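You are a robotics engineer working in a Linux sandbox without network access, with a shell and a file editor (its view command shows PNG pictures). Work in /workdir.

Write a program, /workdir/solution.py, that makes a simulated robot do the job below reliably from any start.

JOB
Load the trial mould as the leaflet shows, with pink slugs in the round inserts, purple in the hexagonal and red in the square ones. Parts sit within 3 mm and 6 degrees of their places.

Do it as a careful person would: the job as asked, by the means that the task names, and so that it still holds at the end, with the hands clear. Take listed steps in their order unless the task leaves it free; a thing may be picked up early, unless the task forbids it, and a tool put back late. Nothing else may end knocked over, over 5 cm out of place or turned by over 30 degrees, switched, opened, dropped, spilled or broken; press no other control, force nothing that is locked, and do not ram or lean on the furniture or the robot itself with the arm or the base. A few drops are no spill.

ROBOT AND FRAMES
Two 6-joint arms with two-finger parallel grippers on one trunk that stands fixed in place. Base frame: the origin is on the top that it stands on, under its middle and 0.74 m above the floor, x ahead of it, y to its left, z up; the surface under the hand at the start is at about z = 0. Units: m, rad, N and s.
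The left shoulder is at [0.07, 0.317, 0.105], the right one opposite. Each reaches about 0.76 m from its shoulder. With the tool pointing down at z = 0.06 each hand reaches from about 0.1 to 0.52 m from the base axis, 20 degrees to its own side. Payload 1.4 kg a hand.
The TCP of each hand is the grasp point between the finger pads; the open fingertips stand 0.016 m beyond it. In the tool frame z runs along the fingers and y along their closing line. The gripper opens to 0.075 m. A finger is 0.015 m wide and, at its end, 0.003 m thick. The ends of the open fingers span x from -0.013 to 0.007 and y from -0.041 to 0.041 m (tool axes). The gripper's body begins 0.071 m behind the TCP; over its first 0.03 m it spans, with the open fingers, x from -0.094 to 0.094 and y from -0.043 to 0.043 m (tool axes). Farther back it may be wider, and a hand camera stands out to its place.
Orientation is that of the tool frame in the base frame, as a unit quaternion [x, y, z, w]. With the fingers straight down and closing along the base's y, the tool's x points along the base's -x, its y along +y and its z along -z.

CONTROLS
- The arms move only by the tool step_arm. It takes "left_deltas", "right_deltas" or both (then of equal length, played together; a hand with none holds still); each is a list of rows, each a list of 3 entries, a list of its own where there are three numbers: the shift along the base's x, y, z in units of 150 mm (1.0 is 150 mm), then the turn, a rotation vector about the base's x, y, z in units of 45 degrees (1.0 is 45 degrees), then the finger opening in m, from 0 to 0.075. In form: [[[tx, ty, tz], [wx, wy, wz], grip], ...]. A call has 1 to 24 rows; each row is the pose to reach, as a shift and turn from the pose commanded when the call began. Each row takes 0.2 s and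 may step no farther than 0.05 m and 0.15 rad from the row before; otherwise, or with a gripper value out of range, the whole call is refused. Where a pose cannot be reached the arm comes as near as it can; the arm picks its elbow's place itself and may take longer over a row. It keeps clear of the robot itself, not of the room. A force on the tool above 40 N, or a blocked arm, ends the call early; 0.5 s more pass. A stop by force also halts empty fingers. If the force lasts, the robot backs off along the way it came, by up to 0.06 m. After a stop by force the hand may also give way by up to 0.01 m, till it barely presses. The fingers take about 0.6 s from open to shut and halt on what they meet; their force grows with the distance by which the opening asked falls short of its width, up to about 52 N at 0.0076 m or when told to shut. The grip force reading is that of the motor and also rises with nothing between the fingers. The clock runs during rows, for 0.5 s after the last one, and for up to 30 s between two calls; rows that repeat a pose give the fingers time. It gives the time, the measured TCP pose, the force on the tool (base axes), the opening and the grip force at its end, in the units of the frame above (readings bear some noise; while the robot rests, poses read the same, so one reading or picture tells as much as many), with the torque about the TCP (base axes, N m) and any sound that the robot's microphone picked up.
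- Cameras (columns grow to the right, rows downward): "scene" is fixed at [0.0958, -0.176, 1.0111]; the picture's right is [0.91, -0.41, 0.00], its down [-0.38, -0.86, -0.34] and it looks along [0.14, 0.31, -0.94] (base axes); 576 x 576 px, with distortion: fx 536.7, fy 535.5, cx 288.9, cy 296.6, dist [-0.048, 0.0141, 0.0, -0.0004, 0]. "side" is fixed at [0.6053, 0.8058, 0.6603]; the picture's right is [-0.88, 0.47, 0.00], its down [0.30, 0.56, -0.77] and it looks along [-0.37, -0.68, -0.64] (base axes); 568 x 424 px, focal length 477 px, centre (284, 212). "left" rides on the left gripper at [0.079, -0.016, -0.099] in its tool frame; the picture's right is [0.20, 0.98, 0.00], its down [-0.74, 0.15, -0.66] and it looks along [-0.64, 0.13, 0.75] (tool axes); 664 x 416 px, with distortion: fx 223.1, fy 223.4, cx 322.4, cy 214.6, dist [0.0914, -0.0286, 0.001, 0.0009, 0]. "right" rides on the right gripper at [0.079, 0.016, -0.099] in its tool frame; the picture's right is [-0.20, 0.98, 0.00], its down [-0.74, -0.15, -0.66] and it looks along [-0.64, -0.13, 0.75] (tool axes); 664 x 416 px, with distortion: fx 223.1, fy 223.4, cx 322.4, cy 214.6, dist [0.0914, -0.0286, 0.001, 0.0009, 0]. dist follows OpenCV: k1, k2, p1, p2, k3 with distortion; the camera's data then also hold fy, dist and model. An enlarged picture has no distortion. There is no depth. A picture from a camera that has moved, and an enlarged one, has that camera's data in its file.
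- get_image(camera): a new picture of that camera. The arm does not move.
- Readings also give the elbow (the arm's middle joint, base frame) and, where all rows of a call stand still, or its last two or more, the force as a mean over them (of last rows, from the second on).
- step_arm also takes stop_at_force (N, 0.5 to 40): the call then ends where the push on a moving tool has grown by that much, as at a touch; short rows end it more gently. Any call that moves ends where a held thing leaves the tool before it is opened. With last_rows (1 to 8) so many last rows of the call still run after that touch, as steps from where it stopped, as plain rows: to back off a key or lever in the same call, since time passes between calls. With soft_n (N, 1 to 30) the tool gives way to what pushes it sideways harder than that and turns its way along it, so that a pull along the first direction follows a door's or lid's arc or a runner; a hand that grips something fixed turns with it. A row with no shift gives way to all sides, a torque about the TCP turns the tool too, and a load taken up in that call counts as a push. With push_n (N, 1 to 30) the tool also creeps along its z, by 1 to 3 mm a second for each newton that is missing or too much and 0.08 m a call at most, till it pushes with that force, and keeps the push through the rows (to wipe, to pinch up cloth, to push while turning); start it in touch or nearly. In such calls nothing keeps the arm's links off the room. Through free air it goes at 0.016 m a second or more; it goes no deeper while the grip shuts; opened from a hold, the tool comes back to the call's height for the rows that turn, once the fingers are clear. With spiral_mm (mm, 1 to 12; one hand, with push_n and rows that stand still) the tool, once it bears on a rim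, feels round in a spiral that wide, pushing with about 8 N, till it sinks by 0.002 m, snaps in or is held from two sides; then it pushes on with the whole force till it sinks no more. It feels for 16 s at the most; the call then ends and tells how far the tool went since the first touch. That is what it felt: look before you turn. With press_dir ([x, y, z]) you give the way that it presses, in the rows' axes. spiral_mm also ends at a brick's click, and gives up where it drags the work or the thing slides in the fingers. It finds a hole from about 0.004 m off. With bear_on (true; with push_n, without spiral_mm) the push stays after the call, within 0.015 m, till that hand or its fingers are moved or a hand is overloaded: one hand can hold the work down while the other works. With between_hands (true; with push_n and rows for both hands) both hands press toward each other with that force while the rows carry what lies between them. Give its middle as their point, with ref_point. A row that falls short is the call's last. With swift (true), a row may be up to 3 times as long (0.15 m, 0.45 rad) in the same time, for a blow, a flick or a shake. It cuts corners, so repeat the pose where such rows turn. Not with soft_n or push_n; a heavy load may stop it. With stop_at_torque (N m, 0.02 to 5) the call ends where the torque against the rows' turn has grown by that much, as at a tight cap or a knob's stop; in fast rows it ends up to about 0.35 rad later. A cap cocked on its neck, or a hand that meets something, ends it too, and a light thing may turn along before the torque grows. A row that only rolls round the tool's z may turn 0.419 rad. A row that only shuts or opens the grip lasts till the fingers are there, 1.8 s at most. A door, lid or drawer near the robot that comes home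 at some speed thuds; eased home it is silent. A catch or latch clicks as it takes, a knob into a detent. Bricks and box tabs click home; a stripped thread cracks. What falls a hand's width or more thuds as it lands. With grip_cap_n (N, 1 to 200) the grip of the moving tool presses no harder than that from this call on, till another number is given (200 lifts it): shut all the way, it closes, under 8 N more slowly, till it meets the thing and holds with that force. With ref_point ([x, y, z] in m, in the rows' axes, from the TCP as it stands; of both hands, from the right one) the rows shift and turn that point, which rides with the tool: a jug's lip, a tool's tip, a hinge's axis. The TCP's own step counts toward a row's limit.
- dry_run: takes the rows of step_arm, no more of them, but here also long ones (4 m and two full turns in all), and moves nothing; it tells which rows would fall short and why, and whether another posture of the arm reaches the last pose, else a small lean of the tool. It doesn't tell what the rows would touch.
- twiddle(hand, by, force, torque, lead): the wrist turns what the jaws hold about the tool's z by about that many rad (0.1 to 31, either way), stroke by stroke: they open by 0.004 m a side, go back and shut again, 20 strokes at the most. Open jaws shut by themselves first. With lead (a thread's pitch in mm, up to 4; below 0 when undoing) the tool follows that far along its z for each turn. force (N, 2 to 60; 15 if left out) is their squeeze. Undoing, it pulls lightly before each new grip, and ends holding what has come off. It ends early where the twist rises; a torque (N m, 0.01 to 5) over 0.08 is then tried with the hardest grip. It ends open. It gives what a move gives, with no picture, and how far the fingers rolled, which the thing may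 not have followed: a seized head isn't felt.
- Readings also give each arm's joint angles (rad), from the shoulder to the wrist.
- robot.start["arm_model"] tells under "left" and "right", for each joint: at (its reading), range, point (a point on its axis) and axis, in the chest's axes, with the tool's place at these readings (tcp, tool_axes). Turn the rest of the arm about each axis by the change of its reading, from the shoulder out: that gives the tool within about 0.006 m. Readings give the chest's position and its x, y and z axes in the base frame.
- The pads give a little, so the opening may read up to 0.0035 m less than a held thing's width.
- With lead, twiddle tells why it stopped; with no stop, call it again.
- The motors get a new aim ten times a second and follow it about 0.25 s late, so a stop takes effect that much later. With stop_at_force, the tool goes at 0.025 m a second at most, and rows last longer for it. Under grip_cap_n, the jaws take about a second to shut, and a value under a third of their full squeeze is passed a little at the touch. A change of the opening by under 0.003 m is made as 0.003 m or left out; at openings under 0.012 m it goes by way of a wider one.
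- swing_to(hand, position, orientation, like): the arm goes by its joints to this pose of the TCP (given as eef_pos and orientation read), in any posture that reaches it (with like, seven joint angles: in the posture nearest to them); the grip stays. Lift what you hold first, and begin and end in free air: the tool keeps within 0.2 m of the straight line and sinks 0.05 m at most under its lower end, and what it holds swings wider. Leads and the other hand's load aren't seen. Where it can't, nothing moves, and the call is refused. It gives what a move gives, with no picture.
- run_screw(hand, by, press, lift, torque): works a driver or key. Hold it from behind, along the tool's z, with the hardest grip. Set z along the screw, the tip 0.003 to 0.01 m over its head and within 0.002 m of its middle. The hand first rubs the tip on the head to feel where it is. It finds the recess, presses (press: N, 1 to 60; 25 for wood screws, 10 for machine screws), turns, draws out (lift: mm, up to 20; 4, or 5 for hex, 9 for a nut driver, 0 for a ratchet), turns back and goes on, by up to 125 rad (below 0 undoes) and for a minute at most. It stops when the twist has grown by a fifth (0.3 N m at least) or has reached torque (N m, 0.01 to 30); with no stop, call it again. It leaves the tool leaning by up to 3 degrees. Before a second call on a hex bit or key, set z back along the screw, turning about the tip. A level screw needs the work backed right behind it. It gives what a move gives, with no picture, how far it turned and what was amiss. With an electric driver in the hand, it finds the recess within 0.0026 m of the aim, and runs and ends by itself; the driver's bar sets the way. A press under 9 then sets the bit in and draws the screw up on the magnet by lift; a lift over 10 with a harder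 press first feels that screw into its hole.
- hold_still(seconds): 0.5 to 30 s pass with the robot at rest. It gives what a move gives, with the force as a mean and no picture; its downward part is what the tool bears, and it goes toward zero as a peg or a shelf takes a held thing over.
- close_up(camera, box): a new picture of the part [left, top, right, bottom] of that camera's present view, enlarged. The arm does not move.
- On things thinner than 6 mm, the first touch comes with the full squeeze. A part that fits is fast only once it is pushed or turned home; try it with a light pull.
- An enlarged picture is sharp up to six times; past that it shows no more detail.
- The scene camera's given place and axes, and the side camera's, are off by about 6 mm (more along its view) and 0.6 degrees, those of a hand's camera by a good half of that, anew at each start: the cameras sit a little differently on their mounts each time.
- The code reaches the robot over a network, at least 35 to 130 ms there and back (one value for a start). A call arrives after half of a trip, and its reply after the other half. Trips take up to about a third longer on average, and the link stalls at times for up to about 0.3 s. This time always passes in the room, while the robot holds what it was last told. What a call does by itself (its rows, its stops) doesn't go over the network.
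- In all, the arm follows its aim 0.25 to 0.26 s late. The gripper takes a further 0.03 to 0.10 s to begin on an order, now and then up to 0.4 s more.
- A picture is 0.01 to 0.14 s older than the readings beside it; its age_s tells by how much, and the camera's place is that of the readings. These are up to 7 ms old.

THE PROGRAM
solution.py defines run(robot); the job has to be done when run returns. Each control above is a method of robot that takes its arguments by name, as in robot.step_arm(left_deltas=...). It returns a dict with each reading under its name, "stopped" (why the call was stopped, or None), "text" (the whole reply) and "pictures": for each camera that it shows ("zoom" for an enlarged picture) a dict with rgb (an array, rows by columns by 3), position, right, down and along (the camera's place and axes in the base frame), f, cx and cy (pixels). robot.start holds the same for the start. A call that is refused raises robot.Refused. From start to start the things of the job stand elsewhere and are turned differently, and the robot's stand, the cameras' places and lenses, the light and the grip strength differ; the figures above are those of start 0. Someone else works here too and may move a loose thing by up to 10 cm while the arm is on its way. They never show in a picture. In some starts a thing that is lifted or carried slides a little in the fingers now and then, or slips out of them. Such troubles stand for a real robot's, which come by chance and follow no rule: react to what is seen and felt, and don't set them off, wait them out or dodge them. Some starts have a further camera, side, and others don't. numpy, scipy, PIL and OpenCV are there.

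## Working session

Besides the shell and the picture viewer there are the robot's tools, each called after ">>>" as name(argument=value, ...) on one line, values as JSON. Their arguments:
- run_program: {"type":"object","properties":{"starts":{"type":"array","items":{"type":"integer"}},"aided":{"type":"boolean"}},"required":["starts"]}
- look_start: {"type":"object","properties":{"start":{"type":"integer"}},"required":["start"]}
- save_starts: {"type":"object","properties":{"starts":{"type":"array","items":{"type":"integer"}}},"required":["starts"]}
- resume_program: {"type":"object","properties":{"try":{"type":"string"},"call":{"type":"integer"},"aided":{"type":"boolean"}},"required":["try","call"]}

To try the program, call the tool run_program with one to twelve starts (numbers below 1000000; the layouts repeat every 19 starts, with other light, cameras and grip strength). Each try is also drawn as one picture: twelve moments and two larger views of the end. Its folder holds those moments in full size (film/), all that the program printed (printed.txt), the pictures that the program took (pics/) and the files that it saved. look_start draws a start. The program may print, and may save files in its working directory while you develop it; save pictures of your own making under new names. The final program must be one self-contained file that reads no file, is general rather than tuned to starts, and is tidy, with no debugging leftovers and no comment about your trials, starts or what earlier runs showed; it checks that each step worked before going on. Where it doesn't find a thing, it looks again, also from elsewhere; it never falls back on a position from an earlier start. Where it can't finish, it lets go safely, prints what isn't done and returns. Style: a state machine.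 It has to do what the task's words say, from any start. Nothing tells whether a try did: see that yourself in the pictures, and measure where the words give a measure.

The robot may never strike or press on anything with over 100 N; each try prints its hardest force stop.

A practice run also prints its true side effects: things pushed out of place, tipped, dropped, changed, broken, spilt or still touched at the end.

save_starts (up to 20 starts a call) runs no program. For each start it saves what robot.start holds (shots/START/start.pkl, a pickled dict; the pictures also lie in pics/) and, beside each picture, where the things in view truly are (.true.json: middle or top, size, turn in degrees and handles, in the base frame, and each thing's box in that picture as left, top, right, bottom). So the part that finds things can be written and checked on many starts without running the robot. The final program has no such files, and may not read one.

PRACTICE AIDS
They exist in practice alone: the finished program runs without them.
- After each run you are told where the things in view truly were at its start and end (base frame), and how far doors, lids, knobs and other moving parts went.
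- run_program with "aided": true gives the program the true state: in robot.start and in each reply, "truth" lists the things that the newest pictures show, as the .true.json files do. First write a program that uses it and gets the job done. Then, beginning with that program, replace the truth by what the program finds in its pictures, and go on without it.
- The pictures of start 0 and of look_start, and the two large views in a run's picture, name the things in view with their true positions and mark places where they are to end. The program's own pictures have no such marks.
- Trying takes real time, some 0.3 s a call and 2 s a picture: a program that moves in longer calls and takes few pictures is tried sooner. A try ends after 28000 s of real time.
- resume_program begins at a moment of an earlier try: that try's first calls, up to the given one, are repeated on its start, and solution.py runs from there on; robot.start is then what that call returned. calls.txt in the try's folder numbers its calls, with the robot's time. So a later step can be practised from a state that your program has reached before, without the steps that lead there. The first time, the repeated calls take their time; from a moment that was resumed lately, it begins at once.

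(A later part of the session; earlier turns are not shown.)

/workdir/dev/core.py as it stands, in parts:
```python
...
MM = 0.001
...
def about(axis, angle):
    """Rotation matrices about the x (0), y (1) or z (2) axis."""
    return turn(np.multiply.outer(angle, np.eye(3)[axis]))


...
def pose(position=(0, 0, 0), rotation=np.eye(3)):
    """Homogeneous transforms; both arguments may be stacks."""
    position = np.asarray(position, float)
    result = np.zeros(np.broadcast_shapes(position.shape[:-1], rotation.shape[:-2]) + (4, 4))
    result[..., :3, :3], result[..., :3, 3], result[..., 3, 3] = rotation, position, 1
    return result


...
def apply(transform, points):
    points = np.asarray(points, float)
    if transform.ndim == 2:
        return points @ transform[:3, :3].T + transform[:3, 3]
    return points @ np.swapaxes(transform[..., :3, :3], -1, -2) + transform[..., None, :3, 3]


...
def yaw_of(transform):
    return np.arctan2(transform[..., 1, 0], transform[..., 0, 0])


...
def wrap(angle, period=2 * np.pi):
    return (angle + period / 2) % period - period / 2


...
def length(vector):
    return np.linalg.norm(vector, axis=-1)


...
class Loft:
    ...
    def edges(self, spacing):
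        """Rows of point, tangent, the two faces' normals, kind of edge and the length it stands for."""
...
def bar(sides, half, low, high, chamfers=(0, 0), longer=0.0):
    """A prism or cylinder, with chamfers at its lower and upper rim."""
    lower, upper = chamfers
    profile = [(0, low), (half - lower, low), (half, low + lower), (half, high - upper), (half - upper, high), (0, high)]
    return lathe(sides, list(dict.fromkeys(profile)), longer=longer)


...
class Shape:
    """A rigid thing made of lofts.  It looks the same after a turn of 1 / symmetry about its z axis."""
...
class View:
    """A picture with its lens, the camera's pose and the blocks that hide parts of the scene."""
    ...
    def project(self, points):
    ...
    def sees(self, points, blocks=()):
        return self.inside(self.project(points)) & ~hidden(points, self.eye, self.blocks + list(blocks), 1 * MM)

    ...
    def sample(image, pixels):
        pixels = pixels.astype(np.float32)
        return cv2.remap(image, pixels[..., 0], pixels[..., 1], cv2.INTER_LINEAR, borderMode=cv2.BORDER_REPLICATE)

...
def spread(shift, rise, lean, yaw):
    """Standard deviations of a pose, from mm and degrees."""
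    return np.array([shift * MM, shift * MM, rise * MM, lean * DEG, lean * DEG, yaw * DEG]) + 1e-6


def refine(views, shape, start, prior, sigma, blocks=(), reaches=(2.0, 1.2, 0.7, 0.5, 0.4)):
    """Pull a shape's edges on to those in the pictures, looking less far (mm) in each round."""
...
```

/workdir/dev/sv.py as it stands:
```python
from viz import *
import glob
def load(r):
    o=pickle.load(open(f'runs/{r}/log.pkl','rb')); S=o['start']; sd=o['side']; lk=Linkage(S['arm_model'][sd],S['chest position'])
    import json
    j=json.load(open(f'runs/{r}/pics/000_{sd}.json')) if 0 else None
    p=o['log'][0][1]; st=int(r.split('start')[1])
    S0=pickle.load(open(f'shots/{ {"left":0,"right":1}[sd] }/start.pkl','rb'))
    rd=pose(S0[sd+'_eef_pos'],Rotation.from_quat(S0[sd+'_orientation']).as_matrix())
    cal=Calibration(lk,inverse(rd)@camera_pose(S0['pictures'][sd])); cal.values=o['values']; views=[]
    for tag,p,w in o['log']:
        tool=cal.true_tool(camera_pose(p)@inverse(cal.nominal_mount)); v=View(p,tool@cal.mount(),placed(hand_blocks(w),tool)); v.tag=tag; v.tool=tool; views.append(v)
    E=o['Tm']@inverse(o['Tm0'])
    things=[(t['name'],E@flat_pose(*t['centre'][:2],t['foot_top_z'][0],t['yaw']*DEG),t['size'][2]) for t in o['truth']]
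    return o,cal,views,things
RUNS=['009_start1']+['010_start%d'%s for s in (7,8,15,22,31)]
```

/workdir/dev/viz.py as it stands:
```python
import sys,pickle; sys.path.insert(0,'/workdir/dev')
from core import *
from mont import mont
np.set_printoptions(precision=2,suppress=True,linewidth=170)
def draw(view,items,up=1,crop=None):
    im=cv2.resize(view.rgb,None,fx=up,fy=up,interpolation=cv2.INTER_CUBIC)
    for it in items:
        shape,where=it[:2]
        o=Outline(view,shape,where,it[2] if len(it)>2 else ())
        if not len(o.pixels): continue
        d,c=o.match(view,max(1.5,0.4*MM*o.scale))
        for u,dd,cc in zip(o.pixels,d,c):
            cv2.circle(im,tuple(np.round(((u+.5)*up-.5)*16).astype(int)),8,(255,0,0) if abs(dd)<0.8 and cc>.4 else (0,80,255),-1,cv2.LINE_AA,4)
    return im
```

View /workdir/pics/a.png

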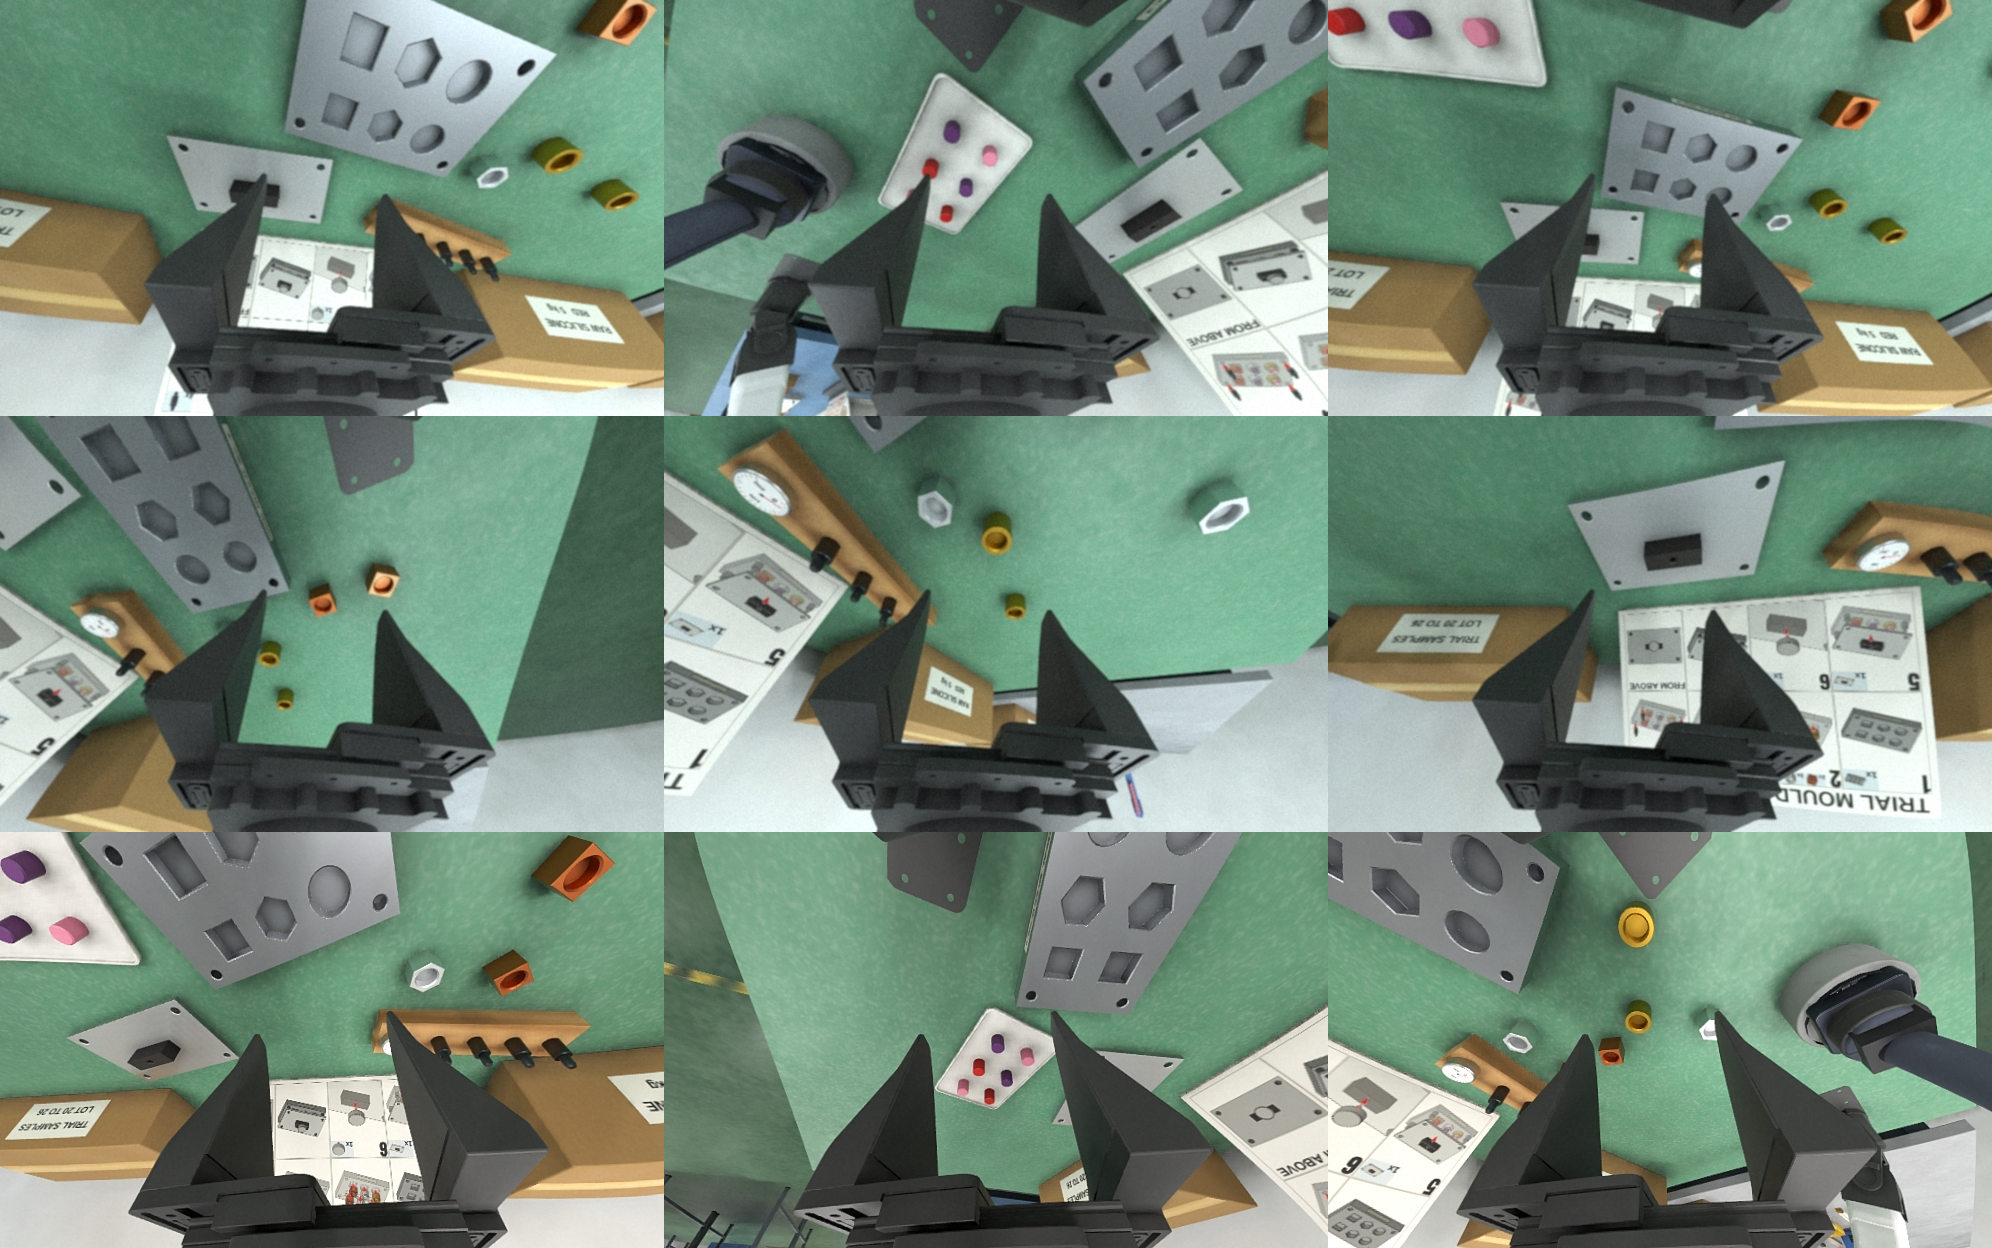

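```bash
cd /workdir; cat > dev/l1.py <<'E'
from sv import *
import collections
C=collections.defaultdict(list)
hsv=lambda c:cv2.cvtColor(np.float32(c).reshape(1,-1,3)/255,cv2.COLOR_RGB2HSV)[0]
for r in RUNS:
    o,cal,views,things=load(r)
    H=np.vstack([hsv(v.rgb[:150:5,::5]) for v in views[8:]]); g=H[(H[:,0]>100)&(H[:,0]<175)&(H[:,1]>.2)]; print(r,'table',np.percentile(g,[2,50,98],axis=0).T.ravel())
    for n,W,h in things:
        rad={'ro':.0135,'he':.0135,'sq':.013,'si':.004,'gu':.007,'mo':.055}[n[:2]]; ang=np.arange(12)*np.pi/6
        for v in views[8:]:
            P=apply(W,np.c_[rad*np.cos(ang),rad*np.sin(ang),np.full(12,h if n[0]!='g' else .035)]); ok=v.sees(P)
            if ok.all() and length(P[0]-v.eye)<.42:
                c=hsv(np.median(View.sample(v.rgb,v.project(P)[None])[0],0))[0]; k=n[:2]
                if k=='si': k='purple' if 240<c[0]<315 else 'pink' if c[1]<.58 else 'red'
                if k in('pink','red'): c[0]=wrap(c[0],360)
                C[k].append(c)
    P=[W for n,W,h in things if n[0]=='g']
    for v in views[8:]:
        p=(P[0][:3,3]+P[1][:3,3])/2*[1,1,0]+[-.018,0,.028]
        if v.sees(p[None])[0]: C['wood'].append(hsv(View.sample(v.rgb,v.project(p)[None,None])[0,0])[0])
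for k,c in C.items(): print(k,len(c),*np.percentile(np.array(c),[0,5,50,95,100],axis=0).T)
E
python3 dev/l1.py 2>&1 | tail -20
```

```text
009_start1 table [124.14 132.35 137.56   0.21   0.27   0.33   0.32   0.53   0.68]
010_start7 table [146.67 152.86 158.18   0.25   0.33   0.38   0.31   0.53   0.67]
010_start8 table [141.29 147.5  152.73   0.26   0.33   0.39   0.33   0.54   0.72]
010_start15 table [134.56 141.   144.     0.22   0.29   0.35   0.35   0.58   0.74]
010_start22 table [131.61 138.75 142.22   0.22   0.28   0.34   0.37   0.6    0.76]
010_start31 table [138.33 144.32 148.     0.22   0.29   0.34   0.34   0.56   0.73]
mo 13 [ 77.14  82.29 187.5  205.38 208.  ] [0.03 0.03 0.04 0.13 0.13] [0.41 0.42 0.5  0.59 0.61]
ro 30 [41.83 42.28 47.84 72.41 92.95] [0.29 0.41 0.67 0.75 0.78] [0.35 0.38 0.58 0.89 0.9 ]
pink 17 [-23.81 -23.28 -16.27  -6.97   1.16] [0.3  0.31 0.35 0.42 0.49] [0.73 0.74 0.89 0.94 0.95]
he 36 [ 72.    82.31 144.37 190.03 203.64] [0.01 0.02 0.07 0.27 0.31] [0.5  0.56 0.69 0.93 0.96]
purple 39 [276.16 278.3  290.59 302.35 306.67] [0.1  0.3  0.42 0.46 0.5 ] [0.39 0.39 0.45 0.5  0.7 ]
sq 31 [18.85 19.86 24.65 38.18 83.6 ] [0.3  0.42 0.62 0.77 0.78] [0.33 0.36 0.59 0.79 0.93]
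red 34 [-0.23  0.37  1.57  2.68  3.72] [0.59 0.67 0.73 0.79 0.79] [0.62 0.65 0.76 0.84 0.89]
gu 57 [  0.    21.09  40.   117.43 345.  ] [0.01 0.07 0.29 0.46 0.5 ] [0.14 0.15 0.18 0.22 0.26]
wood 16 [28.39 28.9  30.89 35.48 36.26] [0.44 0.47 0.52 0.57 0.57] [0.56 0.57 0.68 0.77 0.8 ]
```

```bash
cd /workdir; head -c 1200 runs/010_start7/calls.txt; echo; ls runs/010_start7/pics | head -12; cat runs/010_start7/pics/003_right.json; echo; ls runs/010_start7/film | head -30
cat > dev/l1.py <<'E'
from sv import *
def tray(l=82,w=56,h=5): return Shape([bar(4,w,0,h,longer=l-w)],2,3*MM)
ims=[]
for r in RUNS:
    o,cal,views,things=load(r); P=np.array([W[:3,3] for n,W,h in things if n[:2]=='si']); yaw=[yaw_of(W) for n,W,h in things if n[:2]=='si'][0]
    L=P@about(2,yaw); c=about(2,yaw)@((L.min(0)+L.max(0))/2*[1,1,0]); W=pose(c,about(2,yaw)); print(r,(L-L.min(0))[:,:2].ravel()*1000)
    v=max(views[8:],key=lambda v:v.sees(apply(W,tray().edges[:,:3])).mean()-length(v.eye-c))
    res=[(refine([v],tray(l,w),W,W,spread(3,1,.5,1),reaches=(3,2,1,.7)),l,w) for l in range(76,96,2) for w in range(50,68,2)]
    f,l,w=max(res,key=lambda x:x[0].quality); print(l,w,f.quality,f.seen,1000*(f.where-W)[:3,3])
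E
python3 dev/l1.py
```

```text
1 0.8 s step_arm
2 3.0 s step_arm
3 3.1 s get_image
4 4.4 s step_arm
5 4.5 s get_image
6 7.8 s step_arm
7 7.9 s get_image
8 10.3 s step_arm
9 10.4 s get_image
10 14.1 s step_arm
11 14.2 s get_image
12 17.0 s step_arm
13 17.1 s get_image
14 19.3 s step_arm
15 19.4 s get_image
16 22.8 s step_arm
17 23.1 s get_image
18 26.6 s step_arm
19 26.6 s get_image
20 28.9 s step_arm
21 29.0 s get_image
22 31.2 s step_arm
23 31.3 s get_image
24 33.6 s step_arm
25 33.7 s get_image
26 35.9 s step_arm
27 36.0 s get_image
28 38.2 s step_arm
29 38.3 s get_image
30 40.7 s step_arm
31 40.8 s get_image
32 43.0 s step_arm
33 43.1 s get_image
34 45.4 s step_arm
35 45.5 s get_image
36 49.5 s step_arm
37 50.7 s step_arm
38 51.5 s step_arm
39 52.5 s step_arm
40 53.3 s step_arm
41 54.1 s step_arm
42 54.9 s step_arm
43 55.7 s step_arm
44 56.7 s step_arm
45 58.1 s step_arm
46 59.4 s step_arm
47 60.8 s step_arm
48 62.2 s step_arm
49 63.6 s step_arm
50 65.0 s step_arm
51 66.0 s step_arm
52 67.0 s step_arm
53 68.0 s step_arm
54 69.0 s step_arm
55 70.0 s step_arm
56 71.2 s step_arm

000_left.json
000_left.png
000_right.json
000_right.png
000_scene.json
000_scene.png
000_side.json
000_side.png
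003_right.json
003_right.png
005_right.json
005_right.png
{"position": [0.1735, -0.284, 0.2524], "right": [0.2012, 0.9794, 0.0176], "down": [0.679, -0.1524, 0.7181], "along": [0.706, -0.1325, -0.6957], "f": 223.1, "cx": 322.4, "cy": 214.6, "fy": 223.4, "dist": [0.0914, -0.0286, 0.001, 0.0009, 0], "model": "radial", "age_s": 0.139}
00_0s.png
01_8s.png
02_14s.png
03_19s.png
04_27s.png
05_34s.png
06_49s.png
07_55s.png
08_61s.png
09_66s.png
10_71s.png
11_71s.png
009_start1 [108.04   0.    54.15  50.07   0.     1.11 108.16  50.01  54.03   0.06]
94 62 0.7426784611452956 0.8613641153377507 [-0.97 -1.82  0.75]
010_start7 [107.56   0.86  53.76  50.29   0.     0.39 106.92  50.85  53.45   0.  ]
94 62 0.6114307211824499 0.9584012818477129 [-0.41  2.5   3.48]
010_start8 [107.79   0.49  54.47  50.36   0.     0.63 107.92  50.85  54.33   0.  ]
92 62 0.8292627272357813 0.9081057624889025 [-0.95  0.36  2.28]
010_start15 [108.04   0.    53.78  50.92   0.     0.77 107.79  50.04  54.04   0.89]
94 64 0.888641696238648 0.906582777616926 [ 1.5  -1.45 -1.78]
010_start22 [108.06   0.3   54.59  50.01   0.     0.69 108.53  50.3   54.13   0.  ]
94 64 0.7418001511899895 0.7660850273562808 [ 2.59 -2.44 -2.94]
010_start31 [108.66   0.    55.07  50.68   0.     0.65 108.51  49.25  54.33   0.32]
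94 62 0.7613385114047118 0.7414260718397998 [0.41 1.79 4.22]
```

```bash
cd /workdir && ls -la . dev dev/src runs && cat dev/build.py
```

```text
.:
total 68
drwxr-xr-x  7 agent agent  4096 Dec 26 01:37 .
drwxr-xr-x 22 root  root   4096 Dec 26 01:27 ..
drwxr-xr-x  3 agent agent  4096 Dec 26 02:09 dev
drwxr-xr-x  2 agent agent  4096 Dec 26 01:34 pics
drwxr-xr-x 19 agent agent  4096 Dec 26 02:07 runs
drwxr-xr-x 21 agent agent  4096 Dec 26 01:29 shots
-rw-r--r--  1 agent agent 33996 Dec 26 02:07 solution.py
drwxr-xr-x  3 agent agent  4096 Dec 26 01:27 start0

dev:
total 17124
drwxr-xr-x 3 agent agent     4096 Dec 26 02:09 .
drwxr-xr-x 7 agent agent     4096 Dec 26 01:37 ..
-rw-r--r-- 1 agent agent      283 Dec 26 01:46 build.py
-rw-r--r-- 1 agent agent    30169 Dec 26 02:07 core.py
-rw-r--r-- 1 agent agent     6072 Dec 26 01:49 exp1.py
-rw-r--r-- 1 agent agent     3825 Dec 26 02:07 exp2.py
-rw-r--r-- 1 agent agent 17385392 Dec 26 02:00 fing.pkl
-rw-r--r-- 1 agent agent    36437 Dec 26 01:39 kin.pkl
-rw-r--r-- 1 agent agent      706 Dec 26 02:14 l1.py
-rw-r--r-- 1 agent agent     2343 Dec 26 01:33 lib0.py
-rw-r--r-- 1 agent agent      482 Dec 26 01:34 mont.py
-rw-r--r-- 1 agent agent     2209 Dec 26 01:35 rect.py
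drwxr-xr-x 2 agent agent     4096 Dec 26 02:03 src
-rw-r--r-- 1 agent agent     1014 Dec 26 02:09 sv.py
-rw-r--r-- 1 agent agent     1523 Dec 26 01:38 t1.py
-rw-r--r-- 1 agent agent     1623 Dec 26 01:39 t2.py
-rw-r--r-- 1 agent agent     2006 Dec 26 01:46 t3.py
-rw-r--r-- 1 agent agent      702 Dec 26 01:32 truth.py
-rw-r--r-- 1 agent agent     1188 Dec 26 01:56 tune.py
-rw-r--r-- 1 agent agent     3197 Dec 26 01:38 v0.py
-rw-r--r-- 1 agent agent      667 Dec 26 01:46 viz.py

dev/src:
total 48
drwxr-xr-x 2 agent agent 4096 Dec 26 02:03 .
drwxr-xr-x 3 agent agent 4096 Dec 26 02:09 ..
-rw-r--r-- 1 agent agent 3292 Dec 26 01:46 a_geom.py
-rw-r--r-- 1 agent agent 5430 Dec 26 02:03 c_shapes.py
-rw-r--r-- 1 agent agent 2085 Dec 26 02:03 d_parts.py
-rw-r--r-- 1 agent agent 9463 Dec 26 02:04 e_view.py
-rw-r--r-- 1 agent agent 6156 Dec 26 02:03 f_kin.py
-rw-r--r-- 1 agent agent 3745 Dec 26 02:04 g_hand.py

runs:
total 76
drwxr-xr-x 19 agent agent 4096 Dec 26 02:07 .
drwxr-xr-x  7 agent agent 4096 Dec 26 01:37 ..
drwxr-xr-x  4 agent agent 4096 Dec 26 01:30 002_start0
drwxr-xr-x  4 agent agent 4096 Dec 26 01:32 003_start1
drwxr-xr-x  4 agent agent 4096 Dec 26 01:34 004_start1
drwxr-xr-x  4 agent agent 4096 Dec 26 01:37 005_start0
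drwxr-xr-x  4 agent agent 4096 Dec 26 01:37 005_start14
drwxr-xr-x  4 agent agent 4096 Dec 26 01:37 005_start7
drwxr-xr-x  4 agent agent 4096 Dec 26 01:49 006_start1
drwxr-xr-x  4 agent agent 4096 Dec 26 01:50 007_start1
drwxr-xr-x  4 agent agent 4096 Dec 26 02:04 008_start1
drwxr-xr-x  4 agent agent 4096 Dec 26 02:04 008_start15
drwxr-xr-x  4 agent agent 4096 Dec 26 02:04 008_start7
drwxr-xr-x  4 agent agent 4096 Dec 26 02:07 009_start1
drwxr-xr-x  4 agent agent 4096 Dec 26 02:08 010_start15
drwxr-xr-x  4 agent agent 4096 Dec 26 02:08 010_start22
drwxr-xr-x  4 agent agent 4096 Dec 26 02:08 010_start31
drwxr-xr-x  4 agent agent 4096 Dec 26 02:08 010_start7
drwxr-xr-x  4 agent agent 4096 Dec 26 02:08 010_start8
import sys,glob
src=''.join(open(f).read() for f in sorted(glob.glob('/workdir/dev/src/*.py'))).rstrip()+'\n'
open('/workdir/dev/core.py','w').write(src)
if sys.argv[1:]!=['core']:
    for f in sys.argv[1:]: src+='\n\n'+open(f).read()
    open('/workdir/solution.py','w').write(src)
```

```bash
cd /workdir && cat dev/src/a_geom.py dev/src/c_shapes.py dev/src/d_parts.py
```

```text
"""Load the trial mould: inserts, slugs, guide pins, lid and thermometer, in the leaflet's order.

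One arm does the job, guided by its hand camera.  Every part is a small edge model that is fitted
to the pictures.  Views of the mould calibrate the arm; each held part is then measured in the
fingers, steered over its hole, lowered by touch, let go and checked by sight.
"""
from dataclasses import dataclass, field

import cv2
import numpy as np
from scipy.optimize import least_squares
from scipy.spatial import ConvexHull
from scipy.spatial.transform import Rotation

MM = 0.001
DEG = np.pi / 180
UP = np.array([0.0, 0.0, 1.0])
DOWN = np.diag([-1.0, 1.0, -1.0])


# ---------------------------------------------------------------------------- poses

def turn(vector):
    """Rotation matrices from rotation vectors."""
    vector = np.asarray(vector, float)
    return Rotation.from_rotvec(vector.reshape(-1, 3)).as_matrix().reshape(vector.shape[:-1] + (3, 3))


def about(axis, angle):
    """Rotation matrices about the x (0), y (1) or z (2) axis."""
    return turn(np.multiply.outer(angle, np.eye(3)[axis]))


def rotvec(matrix):
    return Rotation.from_matrix(matrix[..., :3, :3]).as_rotvec()


def pose(position=(0, 0, 0), rotation=np.eye(3)):
    """Homogeneous transforms; both arguments may be stacks."""
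    position = np.asarray(position, float)
    result = np.zeros(np.broadcast_shapes(position.shape[:-1], rotation.shape[:-2]) + (4, 4))
    result[..., :3, :3], result[..., :3, 3], result[..., 3, 3] = rotation, position, 1
    return result


def flat_pose(x, y, z=0.0, yaw=0.0):
    return pose((x, y, z), about(2, yaw))


def inverse(transform):
    return np.linalg.inv(transform)


def apply(transform, points):
    points = np.asarray(points, float)
    if transform.ndim == 2:
        return points @ transform[:3, :3].T + transform[:3, 3]
    return points @ np.swapaxes(transform[..., :3, :3], -1, -2) + transform[..., None, :3, 3]


def shifted(transform, shift):
    return pose(shift) @ transform


def raised(transform, height):
    return shifted(transform, np.multiply.outer(height, UP))


def nudged(transform, step, pivot):
    """The transform after a small shift and turn about a pivot, all in its own axes."""
    rotation = turn(step[..., 3:])
    return transform @ pose(step[..., :3] + pivot - rotation @ pivot, rotation)


def step_between(start, end, pivot):
    """The step with which nudged() leads from one transform to the other."""
    change = inverse(start) @ end
    return np.concatenate([change[..., :3, :3] @ pivot + change[..., :3, 3] - pivot, rotvec(change)], -1)


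def yaw_of(transform):
    return np.arctan2(transform[..., 1, 0], transform[..., 0, 0])


def lean_of(transform):
    return np.arccos(np.clip(transform[2, 2], -1, 1))


def levelled(transform, z):
    return flat_pose(transform[0, 3], transform[1, 3], z, yaw_of(transform))


def wrap(angle, period=2 * np.pi):
    return (angle + period / 2) % period - period / 2


def unit(vector):
    return vector / np.maximum(np.linalg.norm(vector, axis=-1, keepdims=True), 1e-12)


def length(vector):
    return np.linalg.norm(vector, axis=-1)


def gap(first, second):
    """Horizontal distance between two poses."""
    return float(length(first[:2, 3] - second[:2, 3]))


# ---------------------------------------------------------------------------- edge models

ROUND = 48
CONVEX, CONCAVE, SMOOTH = range(3)


def hull(points):
    """Face planes of the convex hull of some points."""
    return np.unique(ConvexHull(points).equations.round(7), axis=0)


class Loft:
    """A surface through a series of anticlockwise rings of points; a solid one runs from bottom to top."""

    def __init__(self, rings, solid=True, creased=True):
        self.rings, self.solid, self.creased = np.array(rings, float), solid, creased
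        self.round = self.rings.shape[1] == ROUND
        following = np.roll(self.rings, -1, 1)
        self.normals = unit(np.cross(following[1:] - self.rings[:-1], self.rings[1:] - following[:-1]))
        self.walls = [k for k in range(len(self.rings) - 1)
                      if solid and self.rings[k + 1, 0, 2] - self.rings[k, 0, 2] > 2 * MM]

    def edges(self, spacing):
        """Rows of point, tangent, the two faces' normals, kind of edge and the length it stands for."""
        rings, normals, rows = self.rings, self.normals, []

        def add(start, end, first, second, kind):
            count = max(1, round(length(end - start) / spacing))
            for share in (np.arange(count) + 0.5) / count:
                rows.append([*(start + share * (end - start)), *unit(end - start), *first, *second,
                             kind, length(end - start) / count])

        for j in range(rings.shape[1]):
            for k in range(1, len(rings) - 1):
                start, end, below, above = rings[k, j - 1], rings[k, j], normals[k - 1, j - 1], normals[k, j - 1]
                bend = np.cross(below, above) @ unit(end - start)
                add(start, end, below, above, CONCAVE if bend > 0 else CONVEX if self.creased and bend < -0.45 else SMOOTH)
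            for k in self.walls:
                add(rings[k, j], rings[k + 1, j], normals[k, j - 1], normals[k, j],
                    CONVEX if self.creased and not self.round else SMOOTH)
        return np.array(rows)

    def blocks(self):
        """The convex pieces that hide what lies behind them."""
        return [hull(self.rings[k:k + 2, ::3 if self.round else 1].reshape(-1, 3)) for k in self.walls]


def lathe(sides, profile, at=(0, 0), longer=0.0, solid=True):
    """A round or polygonal loft; the profile lists (half width, z) in mm."""
    angles = (np.arange(sides) + 0.5) * 2 * np.pi / sides
    x, y = np.array([np.cos(angles), np.sin(angles)]) / (1 if sides == ROUND else np.cos(np.pi / sides))
    return Loft([np.column_stack([half * x + longer * np.sign(x) + at[0], half * y + at[1], np.full(sides, z)]) * MM
                 for half, z in profile], solid)


def bar(sides, half, low, high, chamfers=(0, 0), longer=0.0):
    """A prism or cylinder, with chamfers at its lower and upper rim."""
    lower, upper = chamfers
    profile = [(0, low), (half - lower, low), (half, low + lower), (half, high - upper), (half - upper, high), (0, high)]
    return lathe(sides, list(dict.fromkeys(profile)), longer=longer)


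def hole(sides, half, chamfer, z, at=(0, 0)):
    """The chamfered mouth of a hole in a face at height z."""
    profile = [(half + chamfer + 1, z), (half + chamfer, z), (half, z - chamfer), (half, z - chamfer - 1)]
    return lathe(sides, profile, at, solid=False)


class Shape:
    """A rigid thing made of lofts.  It looks the same after a turn of 1 / symmetry about its z axis."""

    def __init__(self, lofts, symmetry=1, spacing=2 * MM):
        self.lofts, self.symmetry = lofts, symmetry
        self.edges = np.vstack([loft.edges(spacing) for loft in lofts])
        self.blocks = [block for loft in lofts for block in loft.blocks()]
        self.pieces = [loft.rings[k:k + 2].reshape(-1, 3) for loft in lofts for k in loft.walls]
        self.points = np.vstack([loft.rings.reshape(-1, 3) for loft in lofts if loft.solid])
        self.height, self.radius = self.points[:, 2].max(), length(self.points[:, :2]).max()
        self.middle = np.array([0, 0, self.height / 2])

    def edges_facing(self, eye):
        """Points, tangents and weights of the edges that are turned towards an eye."""
        edges = self.edges
        sight = unit(eye - edges[:, :3])
        first, second = (sight * edges[:, 6:9]).sum(1) > 0, (sight * edges[:, 9:12]).sum(1) > 0
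        outline = (first != second) & (edges[:, 12] != CONCAVE)
        crease = first & second & (edges[:, 12] != SMOOTH)
        sharp = (edges[:, 6:9] * edges[:, 9:12]).sum(1) < 0.3
        weight = np.where(outline, 1.0, np.where(sharp, 0.7, 0.3)) * edges[:, 13]
        keep = outline | crease
        return edges[keep, :3], edges[keep, 3:6], weight[keep]


def hidden(points, eye, blocks, margin):
    """Which points lie behind one of the convex blocks, each grown by the margin."""
    result = np.zeros(len(points), bool)
    for planes in blocks:
        start = points @ planes[:, :3].T + planes[:, 3] - margin
        end = planes[:, :3] @ eye + planes[:, 3] - margin
        with np.errstate(divide="ignore", invalid="ignore"):
            crossing = start / (start - end)
        enter = np.where(start > 0, np.where(end > 0, np.inf, crossing), 0).max(1)
        leave = np.where((start <= 0) & (end > 0), crossing, 1).min(1)
        result |= enter < leave
    return result


def placed(blocks, transform):
    return [planes @ inverse(transform) for planes in blocks]


CORNERS = [(x, y) for x in (-86, 86) for y in (-50, 50)]
POCKETS = {"round": (ROUND, 16.0, -50), "hexagonal": (6, 15.0, 0), "square": (4, 14.0, 50)}
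ROWS = (-28, 28)

MOULD = Shape([bar(4, 64, 0, 28, longer=36)]
              + [hole(ROUND, 5.4, 1, 28, at) for at in CORNERS]
              + [hole(sides, half + 0.5, 1, 28, (x, y)) for sides, half, x in POCKETS.values() for y in ROWS],
              spacing=3 * MM)
INSERTS = {name: Shape([bar(sides, half, 0, 28, (1.2, 0.6)), hole(ROUND, 10.2, 1.5, 28)], sides, 1.5 * MM)
           for name, (sides, half, _) in POCKETS.items()}
SLUG = Shape([bar(ROUND, 9, 0, 22, (1, 1.2))], ROUND, 1.5 * MM)
PIN = Shape([lathe(ROUND, [(0, 0), (3.5, 0), (4.7, 1.8), (4.7, 16.2), (8.8, 16.2), (8.8, 40.3), (8.1, 41),
                           (4.8, 41), (4.8, 53), (3.5, 57), (0, 57)])], ROUND, 1.5 * MM)
LID = Shape([bar(4, 64, 0, 7, longer=36), bar(4, 11, 7, 33, longer=21), hole(ROUND, 3.5, 1.5, 33)]
            + [hole(ROUND, 5.6, 0.6, 7, at) for at in CORNERS], 2, 3 * MM)
DIAL = Shape([lathe(ROUND, [(0, 0), (2, 0), (3, 1.5), (3, 20), (18.9, 20), (18.9, 32.2), (17.9, 33.3), (0, 33.3)]),
              hole(ROUND, 17.1, 0.01, 33.8)], ROUND)
RACK = Shape([bar(4, 30, 0, 28, longer=95)], 2, 3 * MM)

# Sections of a finger in the tool frame: z, front, back, outer and inner face (mm).
FINGER = [(-55, 5.3, -92, 26.4, 1.1), (-24.3, 5.6, -41.2, 13.3, 1.7), (-10.9, 5.7, -29.5, 7.7, 0.9),
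          (2.6, 5.7, -17.2, 5.3, 0), (16, 6, -5, 2.8, 0)]
PALM = hull(np.array([(x, y, z) for x in (12, -95) for y in (-70, 70) for z in (-54, -130)]) * MM)


def finger(side, opening):
    rings = [[(x, side * (y + opening / MM / 2), z)
              for x, y in ((front, inner), (front, outer), (back, outer / 2), (back, inner))][::side]
             for z, front, back, outer, inner in FINGER]
    return Loft(np.array([*rings, np.tile(np.mean(rings[-1], 0), (4, 1))]) * MM, creased=False)


def hand_blocks(opening):
    """The fingers and the palm, in the tool frame."""
    return finger(1, opening).blocks() + finger(-1, opening).blocks() + [PALM]
```

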